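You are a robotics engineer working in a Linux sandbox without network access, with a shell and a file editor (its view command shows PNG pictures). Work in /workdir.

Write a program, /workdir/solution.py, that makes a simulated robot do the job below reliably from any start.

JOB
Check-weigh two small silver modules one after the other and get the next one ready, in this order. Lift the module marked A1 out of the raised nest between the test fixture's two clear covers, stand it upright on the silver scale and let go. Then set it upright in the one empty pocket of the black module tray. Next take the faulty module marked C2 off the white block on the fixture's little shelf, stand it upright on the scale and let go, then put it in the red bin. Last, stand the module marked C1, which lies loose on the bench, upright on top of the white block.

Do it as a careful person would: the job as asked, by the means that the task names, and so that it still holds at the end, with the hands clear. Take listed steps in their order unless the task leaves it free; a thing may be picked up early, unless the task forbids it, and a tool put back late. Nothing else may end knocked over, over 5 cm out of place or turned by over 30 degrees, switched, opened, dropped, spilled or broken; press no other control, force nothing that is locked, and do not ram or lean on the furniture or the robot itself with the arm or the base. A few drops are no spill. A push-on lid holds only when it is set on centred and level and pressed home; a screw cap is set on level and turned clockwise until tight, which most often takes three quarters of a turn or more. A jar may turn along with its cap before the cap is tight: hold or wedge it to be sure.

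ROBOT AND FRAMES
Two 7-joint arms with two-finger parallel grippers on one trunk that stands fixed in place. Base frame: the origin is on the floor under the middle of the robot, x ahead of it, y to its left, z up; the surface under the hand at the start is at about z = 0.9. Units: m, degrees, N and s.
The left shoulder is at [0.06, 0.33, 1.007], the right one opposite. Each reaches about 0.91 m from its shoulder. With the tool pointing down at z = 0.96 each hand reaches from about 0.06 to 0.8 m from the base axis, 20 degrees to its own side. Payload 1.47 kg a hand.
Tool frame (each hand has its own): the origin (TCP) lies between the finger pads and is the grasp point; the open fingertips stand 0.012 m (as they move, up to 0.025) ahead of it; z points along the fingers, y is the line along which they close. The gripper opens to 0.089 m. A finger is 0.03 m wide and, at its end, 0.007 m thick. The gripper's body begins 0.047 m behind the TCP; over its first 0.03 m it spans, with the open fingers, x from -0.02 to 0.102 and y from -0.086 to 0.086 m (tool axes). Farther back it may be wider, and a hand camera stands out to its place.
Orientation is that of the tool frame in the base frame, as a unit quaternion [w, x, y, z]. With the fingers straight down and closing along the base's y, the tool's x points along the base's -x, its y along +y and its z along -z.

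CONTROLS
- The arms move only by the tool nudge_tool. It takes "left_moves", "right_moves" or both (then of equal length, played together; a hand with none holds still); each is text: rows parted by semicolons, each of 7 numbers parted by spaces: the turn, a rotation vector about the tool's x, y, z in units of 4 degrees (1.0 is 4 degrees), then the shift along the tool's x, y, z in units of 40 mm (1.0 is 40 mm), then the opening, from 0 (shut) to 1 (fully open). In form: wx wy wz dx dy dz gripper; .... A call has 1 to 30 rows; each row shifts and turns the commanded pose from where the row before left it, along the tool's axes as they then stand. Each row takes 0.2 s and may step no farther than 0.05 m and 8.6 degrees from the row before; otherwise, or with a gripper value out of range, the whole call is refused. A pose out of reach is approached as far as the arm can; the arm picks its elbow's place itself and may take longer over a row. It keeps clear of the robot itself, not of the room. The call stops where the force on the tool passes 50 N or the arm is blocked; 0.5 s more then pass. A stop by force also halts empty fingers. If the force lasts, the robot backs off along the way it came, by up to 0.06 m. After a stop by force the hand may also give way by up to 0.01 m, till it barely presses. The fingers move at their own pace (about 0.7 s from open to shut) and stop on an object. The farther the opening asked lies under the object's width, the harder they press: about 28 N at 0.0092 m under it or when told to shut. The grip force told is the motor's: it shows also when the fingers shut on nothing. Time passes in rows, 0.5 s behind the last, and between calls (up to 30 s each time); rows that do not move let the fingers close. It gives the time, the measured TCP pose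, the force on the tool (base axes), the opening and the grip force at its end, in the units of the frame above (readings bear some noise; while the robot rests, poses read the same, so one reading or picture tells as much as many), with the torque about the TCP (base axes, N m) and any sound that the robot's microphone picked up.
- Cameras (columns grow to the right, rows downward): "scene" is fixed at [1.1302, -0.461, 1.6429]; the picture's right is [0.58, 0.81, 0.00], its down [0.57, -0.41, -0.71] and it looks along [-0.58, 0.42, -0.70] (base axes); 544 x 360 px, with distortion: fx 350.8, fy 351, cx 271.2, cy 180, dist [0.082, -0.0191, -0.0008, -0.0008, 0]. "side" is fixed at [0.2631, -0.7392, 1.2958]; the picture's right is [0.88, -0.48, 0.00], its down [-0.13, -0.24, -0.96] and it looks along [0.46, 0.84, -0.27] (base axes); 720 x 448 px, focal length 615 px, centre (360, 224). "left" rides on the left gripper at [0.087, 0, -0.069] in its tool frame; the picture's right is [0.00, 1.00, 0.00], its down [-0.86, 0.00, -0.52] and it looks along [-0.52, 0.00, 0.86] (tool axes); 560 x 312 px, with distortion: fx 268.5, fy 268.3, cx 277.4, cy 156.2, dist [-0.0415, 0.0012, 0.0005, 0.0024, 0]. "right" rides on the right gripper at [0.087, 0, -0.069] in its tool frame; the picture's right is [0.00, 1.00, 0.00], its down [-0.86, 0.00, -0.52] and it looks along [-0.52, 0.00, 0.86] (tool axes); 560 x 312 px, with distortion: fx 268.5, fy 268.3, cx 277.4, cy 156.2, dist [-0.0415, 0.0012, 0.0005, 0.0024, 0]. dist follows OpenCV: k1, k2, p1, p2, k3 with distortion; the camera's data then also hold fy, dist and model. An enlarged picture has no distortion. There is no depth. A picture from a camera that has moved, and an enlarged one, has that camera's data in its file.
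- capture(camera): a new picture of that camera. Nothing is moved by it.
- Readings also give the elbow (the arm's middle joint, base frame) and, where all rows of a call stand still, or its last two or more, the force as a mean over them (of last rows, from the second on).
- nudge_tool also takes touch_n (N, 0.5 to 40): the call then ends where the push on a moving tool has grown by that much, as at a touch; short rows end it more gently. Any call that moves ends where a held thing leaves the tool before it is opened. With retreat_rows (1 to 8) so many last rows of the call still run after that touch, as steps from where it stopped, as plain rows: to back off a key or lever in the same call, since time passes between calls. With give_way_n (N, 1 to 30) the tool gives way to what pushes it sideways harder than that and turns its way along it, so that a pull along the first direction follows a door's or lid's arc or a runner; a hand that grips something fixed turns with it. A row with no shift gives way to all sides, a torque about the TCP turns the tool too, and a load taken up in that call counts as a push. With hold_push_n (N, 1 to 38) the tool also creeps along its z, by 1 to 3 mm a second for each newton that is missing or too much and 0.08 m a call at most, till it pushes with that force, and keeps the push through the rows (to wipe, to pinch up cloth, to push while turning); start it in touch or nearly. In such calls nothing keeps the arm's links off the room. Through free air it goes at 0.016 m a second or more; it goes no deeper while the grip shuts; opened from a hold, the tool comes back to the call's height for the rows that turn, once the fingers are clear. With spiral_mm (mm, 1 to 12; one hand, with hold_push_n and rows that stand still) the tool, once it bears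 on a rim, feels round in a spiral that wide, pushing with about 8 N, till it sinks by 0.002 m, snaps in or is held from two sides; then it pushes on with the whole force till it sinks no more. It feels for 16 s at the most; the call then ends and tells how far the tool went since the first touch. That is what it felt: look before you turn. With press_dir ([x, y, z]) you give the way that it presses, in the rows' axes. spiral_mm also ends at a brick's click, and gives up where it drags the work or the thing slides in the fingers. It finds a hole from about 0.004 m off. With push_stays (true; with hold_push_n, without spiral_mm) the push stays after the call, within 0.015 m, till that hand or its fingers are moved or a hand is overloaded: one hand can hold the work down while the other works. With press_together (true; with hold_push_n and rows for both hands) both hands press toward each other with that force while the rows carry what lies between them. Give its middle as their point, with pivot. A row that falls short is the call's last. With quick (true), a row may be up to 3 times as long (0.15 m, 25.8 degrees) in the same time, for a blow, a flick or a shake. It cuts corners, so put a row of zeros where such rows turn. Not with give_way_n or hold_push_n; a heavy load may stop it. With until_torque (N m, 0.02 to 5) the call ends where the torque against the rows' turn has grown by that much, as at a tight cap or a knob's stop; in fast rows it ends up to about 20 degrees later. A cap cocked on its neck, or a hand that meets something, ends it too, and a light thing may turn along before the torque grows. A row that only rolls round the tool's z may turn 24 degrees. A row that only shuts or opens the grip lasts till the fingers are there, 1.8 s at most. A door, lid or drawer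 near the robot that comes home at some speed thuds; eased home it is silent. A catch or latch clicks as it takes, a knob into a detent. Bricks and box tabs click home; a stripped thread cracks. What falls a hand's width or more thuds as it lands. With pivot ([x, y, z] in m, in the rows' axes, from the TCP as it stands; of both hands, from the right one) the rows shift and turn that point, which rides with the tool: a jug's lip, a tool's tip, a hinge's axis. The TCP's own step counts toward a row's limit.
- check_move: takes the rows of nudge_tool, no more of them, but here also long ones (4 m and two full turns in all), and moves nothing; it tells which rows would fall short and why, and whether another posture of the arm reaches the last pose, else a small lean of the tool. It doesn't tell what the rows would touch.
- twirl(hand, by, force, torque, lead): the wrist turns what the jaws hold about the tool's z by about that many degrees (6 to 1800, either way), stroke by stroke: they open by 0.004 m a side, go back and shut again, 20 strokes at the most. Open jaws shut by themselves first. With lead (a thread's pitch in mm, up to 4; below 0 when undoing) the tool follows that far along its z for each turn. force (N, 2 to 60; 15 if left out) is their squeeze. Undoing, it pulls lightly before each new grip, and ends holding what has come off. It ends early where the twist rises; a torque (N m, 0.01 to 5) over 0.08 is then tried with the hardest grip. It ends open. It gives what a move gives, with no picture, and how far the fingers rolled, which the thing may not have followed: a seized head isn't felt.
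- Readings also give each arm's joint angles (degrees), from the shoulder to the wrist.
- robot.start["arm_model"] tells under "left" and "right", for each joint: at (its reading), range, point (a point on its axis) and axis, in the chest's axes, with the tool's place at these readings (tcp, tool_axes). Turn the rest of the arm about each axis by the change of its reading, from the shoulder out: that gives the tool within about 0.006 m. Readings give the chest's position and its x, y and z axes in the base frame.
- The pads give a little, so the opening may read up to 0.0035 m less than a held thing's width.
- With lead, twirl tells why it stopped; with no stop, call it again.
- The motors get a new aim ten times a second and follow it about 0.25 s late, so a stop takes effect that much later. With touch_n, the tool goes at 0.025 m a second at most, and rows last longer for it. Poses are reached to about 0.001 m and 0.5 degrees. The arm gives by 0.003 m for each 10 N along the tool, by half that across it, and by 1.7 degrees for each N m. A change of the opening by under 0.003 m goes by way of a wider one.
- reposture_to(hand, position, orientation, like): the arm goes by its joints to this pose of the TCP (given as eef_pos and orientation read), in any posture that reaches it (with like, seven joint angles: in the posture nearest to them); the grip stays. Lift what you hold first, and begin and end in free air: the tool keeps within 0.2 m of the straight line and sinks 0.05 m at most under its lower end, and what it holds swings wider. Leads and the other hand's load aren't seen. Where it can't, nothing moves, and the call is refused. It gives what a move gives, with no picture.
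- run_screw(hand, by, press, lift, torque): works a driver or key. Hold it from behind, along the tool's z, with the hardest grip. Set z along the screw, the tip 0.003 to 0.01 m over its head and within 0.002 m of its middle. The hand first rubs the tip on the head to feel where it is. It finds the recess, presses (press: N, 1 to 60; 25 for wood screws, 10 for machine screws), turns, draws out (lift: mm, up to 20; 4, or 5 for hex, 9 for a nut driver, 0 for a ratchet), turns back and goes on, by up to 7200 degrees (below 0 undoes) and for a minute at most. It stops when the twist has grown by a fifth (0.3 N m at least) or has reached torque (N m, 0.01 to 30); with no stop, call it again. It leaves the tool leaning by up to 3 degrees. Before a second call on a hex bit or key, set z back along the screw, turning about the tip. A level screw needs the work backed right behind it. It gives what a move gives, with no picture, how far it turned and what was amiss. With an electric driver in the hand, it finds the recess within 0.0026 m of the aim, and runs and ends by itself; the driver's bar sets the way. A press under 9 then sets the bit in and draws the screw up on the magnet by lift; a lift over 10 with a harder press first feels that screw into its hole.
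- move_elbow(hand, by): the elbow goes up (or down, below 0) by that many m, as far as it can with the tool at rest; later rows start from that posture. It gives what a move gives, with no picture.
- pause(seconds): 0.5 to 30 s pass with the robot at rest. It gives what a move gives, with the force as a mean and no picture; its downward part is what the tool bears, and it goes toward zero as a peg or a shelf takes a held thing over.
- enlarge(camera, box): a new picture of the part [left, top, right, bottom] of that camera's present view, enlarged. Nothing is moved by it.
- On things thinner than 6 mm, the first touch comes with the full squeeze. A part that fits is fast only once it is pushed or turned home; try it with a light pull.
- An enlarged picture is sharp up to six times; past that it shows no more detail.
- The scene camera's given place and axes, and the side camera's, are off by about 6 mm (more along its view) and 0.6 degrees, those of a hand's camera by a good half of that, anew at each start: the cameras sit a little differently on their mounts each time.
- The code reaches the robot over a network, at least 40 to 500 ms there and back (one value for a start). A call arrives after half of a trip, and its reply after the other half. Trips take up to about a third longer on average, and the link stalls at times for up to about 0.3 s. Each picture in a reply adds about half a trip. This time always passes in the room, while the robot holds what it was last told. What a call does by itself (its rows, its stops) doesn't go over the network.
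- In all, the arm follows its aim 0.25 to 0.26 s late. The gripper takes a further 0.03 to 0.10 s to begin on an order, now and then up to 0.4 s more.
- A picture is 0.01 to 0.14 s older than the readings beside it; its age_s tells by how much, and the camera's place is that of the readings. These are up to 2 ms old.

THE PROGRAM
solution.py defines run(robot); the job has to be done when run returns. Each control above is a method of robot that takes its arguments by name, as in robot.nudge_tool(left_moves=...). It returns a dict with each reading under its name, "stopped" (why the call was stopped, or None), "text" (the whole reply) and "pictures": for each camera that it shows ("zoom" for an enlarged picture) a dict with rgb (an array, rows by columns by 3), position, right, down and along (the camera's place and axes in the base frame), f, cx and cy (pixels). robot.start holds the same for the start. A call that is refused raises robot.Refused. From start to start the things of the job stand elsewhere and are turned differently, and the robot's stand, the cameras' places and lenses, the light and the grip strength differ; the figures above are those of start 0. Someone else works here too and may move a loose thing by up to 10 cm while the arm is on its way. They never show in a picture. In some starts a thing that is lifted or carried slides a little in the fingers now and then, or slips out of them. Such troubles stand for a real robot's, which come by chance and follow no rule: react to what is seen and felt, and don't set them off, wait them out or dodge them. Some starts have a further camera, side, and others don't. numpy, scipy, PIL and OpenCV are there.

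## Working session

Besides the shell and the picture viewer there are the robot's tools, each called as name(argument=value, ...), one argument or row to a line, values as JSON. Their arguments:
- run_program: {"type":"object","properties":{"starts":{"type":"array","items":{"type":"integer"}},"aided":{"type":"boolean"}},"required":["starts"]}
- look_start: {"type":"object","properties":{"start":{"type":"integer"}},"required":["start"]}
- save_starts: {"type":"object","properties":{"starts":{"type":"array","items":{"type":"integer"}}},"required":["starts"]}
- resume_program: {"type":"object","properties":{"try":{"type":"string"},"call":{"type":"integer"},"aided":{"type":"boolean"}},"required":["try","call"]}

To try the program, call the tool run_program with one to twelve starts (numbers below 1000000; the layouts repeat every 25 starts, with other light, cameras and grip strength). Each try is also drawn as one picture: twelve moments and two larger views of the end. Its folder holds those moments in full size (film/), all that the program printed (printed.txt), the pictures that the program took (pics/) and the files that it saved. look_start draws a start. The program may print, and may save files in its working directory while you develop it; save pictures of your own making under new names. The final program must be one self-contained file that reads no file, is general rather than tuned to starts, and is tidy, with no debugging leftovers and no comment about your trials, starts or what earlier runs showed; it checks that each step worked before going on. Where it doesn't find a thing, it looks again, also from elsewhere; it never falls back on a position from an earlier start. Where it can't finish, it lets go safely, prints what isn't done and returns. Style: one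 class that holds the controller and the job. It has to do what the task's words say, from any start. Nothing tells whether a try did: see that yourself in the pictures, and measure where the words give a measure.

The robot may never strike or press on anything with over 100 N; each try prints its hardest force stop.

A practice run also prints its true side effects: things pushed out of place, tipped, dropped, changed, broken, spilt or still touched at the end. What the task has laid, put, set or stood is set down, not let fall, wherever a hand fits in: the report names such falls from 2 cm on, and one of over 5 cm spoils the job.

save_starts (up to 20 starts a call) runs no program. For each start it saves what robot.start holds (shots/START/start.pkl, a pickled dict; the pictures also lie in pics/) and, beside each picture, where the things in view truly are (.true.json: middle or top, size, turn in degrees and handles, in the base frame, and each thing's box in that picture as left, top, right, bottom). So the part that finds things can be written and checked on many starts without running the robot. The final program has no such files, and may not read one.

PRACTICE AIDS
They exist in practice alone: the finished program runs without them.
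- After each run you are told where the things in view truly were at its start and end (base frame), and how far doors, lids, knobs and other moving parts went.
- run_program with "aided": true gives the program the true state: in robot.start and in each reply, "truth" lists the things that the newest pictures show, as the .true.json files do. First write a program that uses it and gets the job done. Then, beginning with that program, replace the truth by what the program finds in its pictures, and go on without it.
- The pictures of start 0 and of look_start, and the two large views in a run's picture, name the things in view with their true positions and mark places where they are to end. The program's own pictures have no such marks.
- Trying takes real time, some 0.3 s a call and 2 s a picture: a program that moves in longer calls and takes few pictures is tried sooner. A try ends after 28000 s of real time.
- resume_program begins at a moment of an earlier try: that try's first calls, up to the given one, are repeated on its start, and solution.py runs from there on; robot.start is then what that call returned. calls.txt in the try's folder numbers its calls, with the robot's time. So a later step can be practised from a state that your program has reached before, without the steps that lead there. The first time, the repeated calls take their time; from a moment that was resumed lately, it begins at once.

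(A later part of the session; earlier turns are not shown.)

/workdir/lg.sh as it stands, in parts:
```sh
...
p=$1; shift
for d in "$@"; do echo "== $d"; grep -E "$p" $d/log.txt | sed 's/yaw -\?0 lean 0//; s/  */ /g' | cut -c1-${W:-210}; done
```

run_program(
  starts=[29,33,44,46],
  aided=true,
)

```text
start 29: the program ran to its end; ended at 395 s after 202 calls; force stops 0; side effects: none; picture: runs/018_start29/film.png
truly, at the start (base frame, m): small silver module middle [0.848, -0.279, 0.96], turned 90.0 degrees; bench scale pan top [0.523, -0.1, 0.918], turned -90.0 degrees; corner tray pocket top [0.645, 0.067, 0.904], turned -90.0 degrees; small silver module middle [0.649, -0.13, 0.987], turned 90.0 degrees; red reject bin top [0.434, 0.315, 0.902], turned 22.0 degrees; small silver module middle [0.555, -0.27, 0.914], turned 90.0 degrees; white setting block middle [0.649, -0.13, 0.964], turned 90.0 degrees; red reject bin middle [0.434, 0.315, 0.927], turned 22.0 degrees; bench scale middle [0.505, -0.1, 0.909], turned -90.0 degrees; small silver module middle [0.645, 0.123, 0.918], turned -88.0 degrees; small silver module middle [0.645, 0.178, 0.918], turned -90.0 degrees; bench scale tare button middle [0.419, -0.155, 0.919], slid to -0.0 (shut 0.0, open 0.002); small silver module middle [0.645, 0.233, 0.918], turned -92.0 degrees; black module tray middle [0.675, 0.15, 0.906], turned -90.0 degrees; small silver module middle [0.705, 0.123, 0.918], turned -89.0 degrees; small silver module middle [0.705, 0.178, 0.918], turned -91.0 degrees
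truly, at the end (base frame, m): small silver module middle [0.848, -0.279, 0.96], turned 90.0 degrees; bench scale pan top [0.523, -0.1, 0.918], turned -90.0 degrees; corner tray pocket top [0.645, 0.067, 0.904], turned -90.0 degrees; small silver module middle [0.649, -0.13, 0.987], turned 90.0 degrees; red reject bin top [0.434, 0.315, 0.902], turned 22.0 degrees; small silver module middle [0.53, -0.173, 0.932], turned 91.0 degrees; white setting block middle [0.649, -0.13, 0.964], turned 90.0 degrees; red reject bin middle [0.434, 0.315, 0.927], turned 22.0 degrees; bench scale tare button middle [0.419, -0.155, 0.919], slid to -0.0 (shut 0.0, open 0.002); green circuit board middle [0.661, 0.531, 0.91], turned 93.0 degrees
truly, parts that move: bench scale tare button slides from 0 (shut) to 2 (open) mm: -0 at the start, -0 to -0 on the way, -0 at the end; right clamp lever turns from 0 (shut) to 59 (open) degrees: -0 at the start, -0 to -0 on the way, -0 at the end; insulation test cover turns from 0 (shut) to 100 (open) degrees: -0 at the start, -0 to -0 on the way, -0 at the end; right clamp bar turns from -3 (shut) to 90 (open) degrees: -1 at the start, -1 to -1 on the way, -1 at the end; test probe slides from 0 (shut) to 12 (open) mm: -0 at the start, -0 to -0 on the way, -0 at the end; red emergency stop slides from 0 (shut) to 8 (open) mm: 0 at the start, 0 to 0 on the way, 0 at the end; white reset key slides from 0 (shut) to 4 (open) mm: -0 at the start, -0 to -0 on the way, -0 at the end; yellow insulation key slides from 0 (shut) to 4 (open) mm: -0 at the start, -0 to -0 on the way, -0 at the end
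The module slipped out of the fingers.
The module slipped out of the fingers.
C1 rests at the scale.
The module slipped out of the fingers.
Traceback (most recent call last):
  File "solution.py", line 1333, in run
    p = next(p for c, p in pl if s.can_follow(p.hand, [s.modules['C1'] @ p.grip, p.goal @ p.grip]))
StopIteration

start 33: the program ran to its end; ended at 697 s after 363 calls; force stops 0; side effects: spare module tipped; picture: runs/018_start33/film.png
truly, at the start (base frame, m): small silver module middle [0.848, -0.229, 0.96], turned 90.0 degrees; bench scale pan top [0.51, -0.05, 0.918], turned -90.0 degrees; corner tray pocket top [0.632, 0.117, 0.904], turned -90.0 degrees; small silver module middle [0.649, -0.08, 0.987], turned 90.0 degrees; red reject bin top [0.434, 0.204, 0.902], turned -134.0 degrees; small silver module middle [0.572, -0.229, 0.914], turned -38.0 degrees; white setting block middle [0.649, -0.08, 0.964], turned 90.0 degrees; red reject bin middle [0.434, 0.204, 0.927], turned -134.0 degrees; bench scale tare button middle [0.406, -0.105, 0.919], slid to -0.0 (shut 0.0, open 0.002); bench scale middle [0.492, -0.05, 0.909], turned -90.0 degrees; small silver module middle [0.632, 0.173, 0.918], turned -88.0 degrees; small silver module middle [0.632, 0.228, 0.918], turned -90.0 degrees; small silver module middle [0.632, 0.283, 0.918], turned -92.0 degrees; black module tray middle [0.662, 0.2, 0.906], turned -90.0 degrees; small silver module middle [0.692, 0.118, 0.918], turned -87.0 degrees; small silver module middle [0.692, 0.173, 0.918], turned -89.0 degrees
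truly, at the end (base frame, m): small silver module middle [0.848, -0.229, 0.96], turned 90.0 degrees; bench scale pan top [0.51, -0.05, 0.918], turned -90.0 degrees; corner tray pocket top [0.632, 0.117, 0.904], turned -90.0 degrees; small silver module middle [0.649, -0.08, 0.987], turned 90.0 degrees; red reject bin top [0.434, 0.204, 0.902], turned -134.0 degrees; small silver module middle [0.426, -0.25, 0.915], turned 90.0 degrees; white setting block middle [0.649, -0.08, 0.964], turned 90.0 degrees; red reject bin middle [0.434, 0.204, 0.927], turned -134.0 degrees; small silver module middle [0.632, 0.283, 0.918], turned -92.0 degrees; bench scale tare button middle [0.406, -0.105, 0.919], slid to -0.0 (shut 0.0, open 0.002)
truly, parts that move: bench scale tare button slides from 0 (shut) to 2 (open) mm: -0 at the start, -0 to -0 on the way, -0 at the end; insulation test cover turns from 0 (shut) to 100 (open) degrees: -0 at the start, -0 to -0 on the way, -0 at the end; right clamp lever turns from 0 (shut) to 59 (open) degrees: -0 at the start, -0 to -0 on the way, -0 at the end; right clamp bar turns from -3 (shut) to 90 (open) degrees: -1 at the start, -1 to -1 on the way, -1 at the end; programming cover turns from 0 (shut) to 100 (open) degrees: -0 at the start, -0 to -0 on the way, -0 at the end; test probe slides from 0 (shut) to 12 (open) mm: -0 at the start, -0 to -0 on the way, -0 at the end; red emergency stop slides from 0 (shut) to 8 (open) mm: 0 at the start, 0 to 0 on the way, 0 at the end; white reset key slides from 0 (shut) to 4 (open) mm: -0 at the start, -0 to -0 on the way, -0 at the end
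C1 rests at the scale.
C1 was not where the hand came down; looking again.
n plan
    t = time.time(); p = super().plan(name, place, tries); m = s.modules[name]
                         ~~~~~~~~~~~~^^^^^^^^^^^^^^^^^^^^
  File "solution.py", line 1047, in plan
    raise RuntimeError(f"{name} lies where it cannot be gripped")
RuntimeError: C1 lies where it cannot be gripped

start 44: the program ran to its end; ended at 503 s after 287 calls; force stops 0; side effects: spare module tipped; picture: runs/018_start44/film.png
truly, at the start (base frame, m): small silver module middle [0.898, -0.229, 0.96], turned 90.0 degrees; bench scale pan top [0.567, -0.05, 0.918], turned -90.0 degrees; corner tray pocket top [0.689, 0.117, 0.904], turned -90.0 degrees; small silver module middle [0.699, -0.08, 0.987], turned 90.0 degrees; red reject bin top [0.491, 0.193, 0.902], turned -134.0 degrees; small silver module middle [0.586, -0.215, 0.914], turned 175.0 degrees; white setting block middle [0.699, -0.08, 0.964], turned 90.0 degrees; red reject bin middle [0.491, 0.193, 0.927], turned -134.0 degrees; bench scale tare button middle [0.463, -0.105, 0.919], slid to -0.0 (shut 0.0, open 0.002); bench scale middle [0.549, -0.05, 0.909], turned -90.0 degrees; small silver module middle [0.689, 0.173, 0.918], turned -88.0 degrees; small silver module middle [0.689, 0.228, 0.918], turned -90.0 degrees; small silver module middle [0.689, 0.283, 0.918], turned -92.0 degrees
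truly, at the end (base frame, m): small silver module middle [0.898, -0.229, 0.96], turned 90.0 degrees; bench scale pan top [0.567, -0.05, 0.918], turned -90.0 degrees; corner tray pocket top [0.689, 0.117, 0.904], turned -90.0 degrees; small silver module middle [0.699, -0.08, 0.987], turned 90.0 degrees; red reject bin top [0.491, 0.193, 0.902], turned -134.0 degrees; small silver module middle [0.448, -0.246, 0.915], turned 91.0 degrees; white setting block middle [0.699, -0.08, 0.964], turned 90.0 degrees; red reject bin middle [0.491, 0.193, 0.927], turned -134.0 degrees; bench scale tare button middle [0.463, -0.105, 0.919], slid to -0.0 (shut 0.0, open 0.002)
truly, parts that move: bench scale tare button slides from 0 (shut) to 2 (open) mm: -0 at the start, -0 to -0 on the way, -0 at the end; right clamp lever turns from 0 (shut) to 59 (open) degrees: -0 at the start, -0 to -0 on the way, -0 at the end; insulation test cover turns from 0 (shut) to 100 (open) degrees: -0 at the start, -0 to -0 on the way, -0 at the end; right clamp bar turns from -3 (shut) to 90 (open) degrees: -1 at the start, -1 to -1 on the way, -1 at the end; programming cover turns from 0 (shut) to 100 (open) degrees: -0 at the start, -0 to -0 on the way, -0 at the end; red emergency stop slides from 0 (shut) to 8 (open) mm: 0 at the start, 0 to 0 on the way, 0 at the end; white reset key slides from 0 (shut) to 4 (open) mm: -0 at the start, -0 to -0 on the way, -0 at the end; test probe slides from 0 (shut) to 12 (open) mm: -0 at the start, -0 to -0 on the way, -0 at the end
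C1 rests at the scale.
n plan
    t = time.time(); p = super().plan(name, place, tries); m = s.modules[name]
                         ~~~~~~~~~~~~^^^^^^^^^^^^^^^^^^^^
  File "solution.py", line 1047, in plan
    raise RuntimeError(f"{name} lies where it cannot be gripped")
RuntimeError: C1 lies where it cannot be gripped

start 46: the program ran to its end; ended at 596 s after 312 calls; force stops 0; side effects: none; picture: runs/018_start46/film.png
truly, at the start (base frame, m): small silver module middle [0.848, -0.229, 0.96], turned 90.0 degrees; bench scale pan top [0.51, -0.05, 0.918], turned -90.0 degrees; corner tray pocket top [0.632, 0.117, 0.904], turned -90.0 degrees; small silver module middle [0.649, -0.08, 0.987], turned 90.0 degrees; red reject bin top [0.425, 0.3, 0.902], turned 140.0 degrees; small silver module middle [0.542, -0.22, 0.914], turned 90.0 degrees; white setting block middle [0.649, -0.08, 0.964], turned 90.0 degrees; bench scale tare button middle [0.406, -0.105, 0.919], slid to -0.0 (shut 0.0, open 0.002); bench scale middle [0.492, -0.05, 0.909], turned -90.0 degrees; red reject bin middle [0.425, 0.3, 0.927], turned 140.0 degrees; small silver module middle [0.632, 0.173, 0.918], turned -88.0 degrees; small silver module middle [0.632, 0.228, 0.918], turned -90.0 degrees; small silver module middle [0.632, 0.283, 0.918], turned -92.0 degrees; black module tray middle [0.662, 0.2, 0.906], turned -90.0 degrees; small silver module middle [0.692, 0.118, 0.918], turned -87.0 degrees; small silver module middle [0.692, 0.173, 0.918], turned -89.0 degrees
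truly, at the end (base frame, m): small silver module middle [0.848, -0.229, 0.96], turned 90.0 degrees; bench scale pan top [0.51, -0.05, 0.918], turned -90.0 degrees; corner tray pocket top [0.632, 0.117, 0.904], turned -90.0 degrees; small silver module middle [0.649, -0.08, 0.987], turned 90.0 degrees; red reject bin top [0.425, 0.3, 0.902], turned 140.0 degrees; small silver module middle [0.502, -0.049, 0.932], turned -90.0 degrees; white setting block middle [0.649, -0.08, 0.964], turned 90.0 degrees; red reject bin middle [0.425, 0.3, 0.927], turned 140.0 degrees; small silver module middle [0.632, 0.283, 0.918], turned -92.0 degrees; bench scale tare button middle [0.406, -0.105, 0.919], slid to -0.0 (shut 0.0, open 0.002)
truly, parts that move: bench scale tare button slides from 0 (shut) to 2 (open) mm: -0 at the start, -0 to -0 on the way, -0 at the end; right clamp lever turns from 0 (shut) to 59 (open) degrees: -0 at the start, -0 to -0 on the way, -0 at the end; insulation test cover turns from 0 (shut) to 100 (open) degrees: -0 at the start, -0 to -0 on the way, -0 at the end; right clamp bar turns from -3 (shut) to 90 (open) degrees: -1 at the start, -1 to -1 on the way, -1 at the end; programming cover turns from 0 (shut) to 100 (open) degrees: -0 at the start, -0 to -0 on the way, -0 at the end; test probe slides from 0 (shut) to 12 (open) mm: -0 at the start, -0 to -0 on the way, -0 at the end; red emergency stop slides from 0 (shut) to 8 (open) mm: 0 at the start, 0 to 0 on the way, 0 at the end; white reset key slides from 0 (shut) to 4 (open) mm: -0 at the start, -0 to -0 on the way, -0 at the end
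C1 rests at the scale.
C1 rests at the scale.
```

```bash
cd /workdir; for s in 29 33 44 46; do echo == $s; grep -E 'LOCATED|PLAN|PICK False|MOVE|touch move|DROPPED|INHAND.*turn [1-9]' runs/018_start$s/log.txt | sed 's/  */ /g; s/array//; s/tips.*\]\]//; s/the commanded pose.*one//; s/ err \[[^]]*\] t.*//' | cut -c1-150 | tail -n +2; done; grep -c check_move runs/018*/calls.txt
```

```text
== 29
LOCATED C1 [ 0.555 -0.27 0.914] yaw -1 lean 0 true [0.555, -0.27, 0.914] yaw 0 tilt 0
DROPPED chain 0 t 119.2
LOCATED C1 [ 0.501 -0.279 0.914] yaw 95 lean 88 true [0.499, -0.279, 0.915] yaw -176 tilt 90
PLAN C1 scale right ASIDE w 0.039 tool [ 6. -10. 7.] -> [-45. 58. 0.] goal [ 0.44 -0.319 0.904] lean 20  17.8s
LOCATED C1 [ 0.443 -0.32 0.914] yaw 44 lean 0 true [0.442, -0.32, 0.914] yaw 44 tilt 0
PLAN C1 scale right final w 0.025 tool [44. -0. 0.] -> [-0. -0. 0.] goal [ 0.518 -0.1 0.918] lean 0  1.8s
 MOVE carry right err [ -39.6 -121.5 0.8] at [ 0.468 -0.221 0.962] ('stopped in row 9 (right hand): the held thing left the tool; ', ([ 8, -9, 7, 127,
LOCATED C1 [ 0.458 -0.288 0.914] yaw 42 lean 0 true [0.458, -0.289, 0.914] yaw 42 tilt 0
PLAN C1 scale right final w 0.025 tool [42. -0. 0.] -> [-0. -0. 0.] goal [ 0.518 -0.1 0.918] lean 0  2.1s
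 MOVE carry right err [ -34.8 -114.6 -1.2] at [ 0.473 -0.215 0.96 ] ('stopped in row 7 (right hand): the held thing left the tool; ', ([ 19, -7, -3, 1
LOCATED C1 [ 0.457 -0.295 0.914] yaw 14 lean 0 true [0.456, -0.295, 0.914] yaw 15 tilt 0
PLAN C1 scale right final w 0.025 tool [14. -0. 0.] -> [ 0. -0. 0.] goal [ 0.518 -0.099 0.918] lean 0  1.8s
LOCATED C1 [ 0.52 -0.098 0.932] yaw 0 lean 0 true [0.52, -0.098, 0.932] yaw 1 tilt 0
LOCATED C1 [ 0.52 -0.097 0.932] yaw 1 lean 0 true [0.52, -0.098, 0.932] yaw 1 tilt 0
 MOVE carry right err [-22.3 96.9 10.1] at [ 0.533 -0.238 0.975] ('stopped in row 10 (right hand): the held thing left the tool; ', ([ 80, -11, -73, 1
LOCATED C1 [ 0.531 -0.172 0.932] yaw 1 lean 0 true [0.53, -0.173, 0.932] yaw 1 tilt 0
== 33
LOCATED C1 [ 0.572 -0.229 0.914] yaw -127 lean 0 true [0.572, -0.229, 0.914] yaw -128 tilt 0
INHAND shift [ 0. -0.5 -0. ] turn 2 lean 90 true [0.545, -0.381, 0.952] yaw 16 tilt 91 err [-0.1 -0.1 -1.5]
DROPPED chain 1 t 109.9
LOCATED C1 [ 0.545 -0.382 0.914] yaw -162 lean 90 true [0.545, -0.382, 0.915] yaw -252 tilt 90
PLAN C1 scale right final w 0.039 tool [-76. -30. -8.] -> [ 0. 60. 0.] goal [ 0.504 -0.049 0.918] lean 0  16.3s
LOCATED C1 [ 0.505 -0.05 0.932] yaw -89 lean 0 true [0.505, -0.05, 0.932] yaw -90 tilt 0
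LOCATED C1 [ 0.505 -0.05 0.932] yaw -89 lean 0 true [0.505, -0.05, 0.932] yaw -90 tilt 0
INHAND shift [-0.1 0.2 -3.2] turn 1 lean 71 true [0.491, -0.299, 0.946] yaw -53 tilt 70 err [-0.3 1.1 -0.5]
LOCATED C1 [ 0.483 -0.298 0.913] yaw -49 lean 89 true [0.484, -0.298, 0.915] yaw 40 tilt 90
PICK False op 0.0539 true [0.484, -0.298, 0.915] yaw 40 tilt 90 err [-2.1 -1. -1.5] [ 13 12 3 101 -18 93 -19]
LOCATED C1 [ 0.483 -0.298 0.913] yaw -49 lean 89 true [0.484, -0.298, 0.915] yaw 40 tilt 90
INHAND shift [ 2.5 -2.3 -4.9] turn 7 lean 90 true [0.431, -0.256, 0.955] yaw 45 tilt 90 err [ 3.3 -4.8 -7.2]
DROPPED chain 3 t 448.6
LOCATED C1 [ 0.425 -0.252 0.919] yaw -19 lean 90 true [0.425, -0.252, 0.92] yaw 44 tilt 90
PLAN C1 scale right ASIDE w 0.027 tool [-46. 60. -1.] -> [ -0. -29. -0.] goal [ 0.44 -0.308 0.916] lean 90  17.2s
PICK False op 0.0441 true [0.352, -0.258, 0.92] yaw 47 tilt 90 err [73.2 6.4 -1.5] [-32 -68 75 157 7 38 75]
LOCATED C1 [ 0.352 -0.258 0.918] yaw 10 lean 90 true [0.352, -0.258, 0.92] yaw 47 tilt 90
PLAN C1 scale right ASIDE w 0.027 tool [-44. -30. -0.] -> [-90. 60. -0.] goal [ 0.44 -0.248 0.916] lean 90  16.3s
INHAND shift [1. 1.5 0. ] turn 1 lean 90 true [0.428, -0.245, 0.949] yaw -203 tilt 90 err [-0.4 -1.8 -0.4]
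LOCATED C1 [ 0.426 -0.25 0.914] yaw 90 lean 89 true [0.426, -0.25, 0.915] yaw 0 tilt 90
== 44
LOCATED C1 [ 0.586 -0.214 0.914] yaw 85 lean 0 true [0.586, -0.215, 0.914] yaw 85 tilt 0
DROPPED chain 0 t 95.9
LOCATED C1 [ 0.515 -0.244 0.913] yaw 105 lean 89 true [0.514, -0.245, 0.915] yaw -165 tilt 90
PLAN C1 scale right ASIDE w 0.039 tool [ 16. -10. 7.] -> [-45. 59. 0.] goal [ 0.44 -0.267 0.904] lean 20  15.3s
PICK False op 0.0534 true [0.473, -0.198, 0.915] yaw -165 tilt 90 err [ 41.9 -45.6 -1.9] [ -2 8 10 104 4 78 -9]
LOCATED C1 [ 0.474 -0.197 0.914] yaw 106 lean 89 true [0.473, -0.198, 0.915] yaw -165 tilt 90
PLAN C1 scale right final w 0.039 tool [ 20. -30. 8.] -> [ 0. 59. 0.] goal [ 0.561 -0.048 0.918] lean 0  18.1s
INHAND shift [0. 0.3 0. ] turn 1 lean 0 true [0.559, -0.048, 0.948] yaw -270 tilt 1 err [ 1. 0.5 -1.4]
LOCATED C1 [ 0.56 -0.047 0.932] yaw 90 lean 0 true [0.559, -0.048, 0.932] yaw 90 tilt 0
LOCATED C1 [ 0.56 -0.047 0.932] yaw 89 lean 0 true [0.559, -0.048, 0.932] yaw 90 tilt 0
INHAND shift [ 0.2 0.3 -2.8] turn 1 lean 71 true [0.443, -0.218, 0.947] yaw -159 tilt 70 err [ 0.8 -0.8 -0.9]
LOCATED C1 [ 0.449 -0.221 0.914] yaw -158 lean 89 true [0.448, -0.222, 0.915] yaw -248 tilt 90
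INHAND shift [ 0.2 -0. -0. ] turn 2 lean 180 true [0.522, -0.247, 0.948] yaw 88 tilt 180 err [-1.2 0.1 -1.3]
DROPPED chain 2 t 344.6
LOCATED C1 [ 0.522 -0.246 0.912] yaw -94 lean 180 true [0.521, -0.247, 0.914] yaw 85 tilt 180
PLAN C1 scale right ASIDE w 0.039 tool [-4. 60. -0.] -> [ -0. -30. -0.] goal [ 0.46 -0.247 0.916] lean 90  22.4s
LOCATED C1 [ 0.448 -0.244 0.913] yaw -88 lean 90 true [0.448, -0.246, 0.915] yaw 1 tilt 90
== 46
LOCATED C1 [ 0.542 -0.219 0.914] yaw 0 lean 0 true [0.542, -0.22, 0.914] yaw 0 tilt 0
INHAND shift [2. 1.2 0. ] turn 4 lean 90 true [0.532, -0.362, 0.95] yaw 70 tilt 90 err [2.3 1.9 0. ]
DROPPED chain 1 t 106.3
LOCATED C1 [ 0.531 -0.359 0.914] yaw -66 lean 88 true [0.53, -0.361, 0.915] yaw -156 tilt 90
PLAN C1 scale right final w 0.039 tool [ 20. -30. -8.] -> [ 0. 58. 0.] goal [ 0.504 -0.048 0.918] lean 0  15.7s
INHAND shift [-0.9 0.5 0. ] turn 1 lean 0 true [0.503, -0.047, 0.944] yaw -90 tilt 3 err [-0.1 0.4 3.2]
LOCATED C1 [ 0.505 -0.048 0.932] yaw -91 lean 0 true [0.505, -0.049, 0.932] yaw -91 tilt 0
LOCATED C1 [ 0.505 -0.048 0.932] yaw -92 lean 0 true [0.505, -0.049, 0.932] yaw -91 tilt 0
INHAND shift [-0.4 0.6 -1.8] turn 7 lean 82 true [0.448, -0.196, 0.949] yaw 20 tilt 90 err [-0.3 1. -2.3]
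LOCATED C1 [ 0.449 -0.194 0.914] yaw -38 lean 90 true [0.449, -0.196, 0.915] yaw -128 tilt 90
INHAND shift [-2.3 0.1 -1.9] turn 2 lean 161 true [0.505, -0.306, 0.949] yaw -266 tilt 160 err [-1.6 0.5 -1.7]
DROPPED chain 2 t 345.9
LOCATED C1 [ 0.517 -0.304 0.912] yaw -86 lean 179 true [0.517, -0.306, 0.914] yaw -266 tilt 180
PLAN C1 scale right ASIDE w 0.039 tool [ 4. -25. -0.] -> [90. 56. 0.] goal [ 0.5 -0.366 0.918] lean 100  22.5s
LOCATED C1 [ 0.5 -0.354 0.914] yaw -1 lean 89 true [0.5, -0.356, 0.915] yaw -91 tilt 90
PLAN C1 scale right ASIDE w 0.039 tool [-104. 59. 15.] -> [-0. -9. -0.] goal [ 0.44 -0.366 0.904] lean 20  14.4s
LOCATED C1 [ 0.439 -0.364 0.914] yaw 92 lean 0 true [0.439, -0.365, 0.914] yaw -268 tilt 0
PLAN C1 scale right final w 0.025 tool [-88. 10. 0.] -> [-0. 10. -0.] goal [ 0.504 -0.049 0.918] lean 0  1.3s
LOCATED C1 [ 0.503 -0.047 0.932] yaw 179 lean 0 true [0.502, -0.049, 0.932] yaw -180 tilt 0
runs/018_start29/calls.txt:6
runs/018_start33/calls.txt:27
runs/018_start44/calls.txt:26
runs/018_start46/calls.txt:7
```

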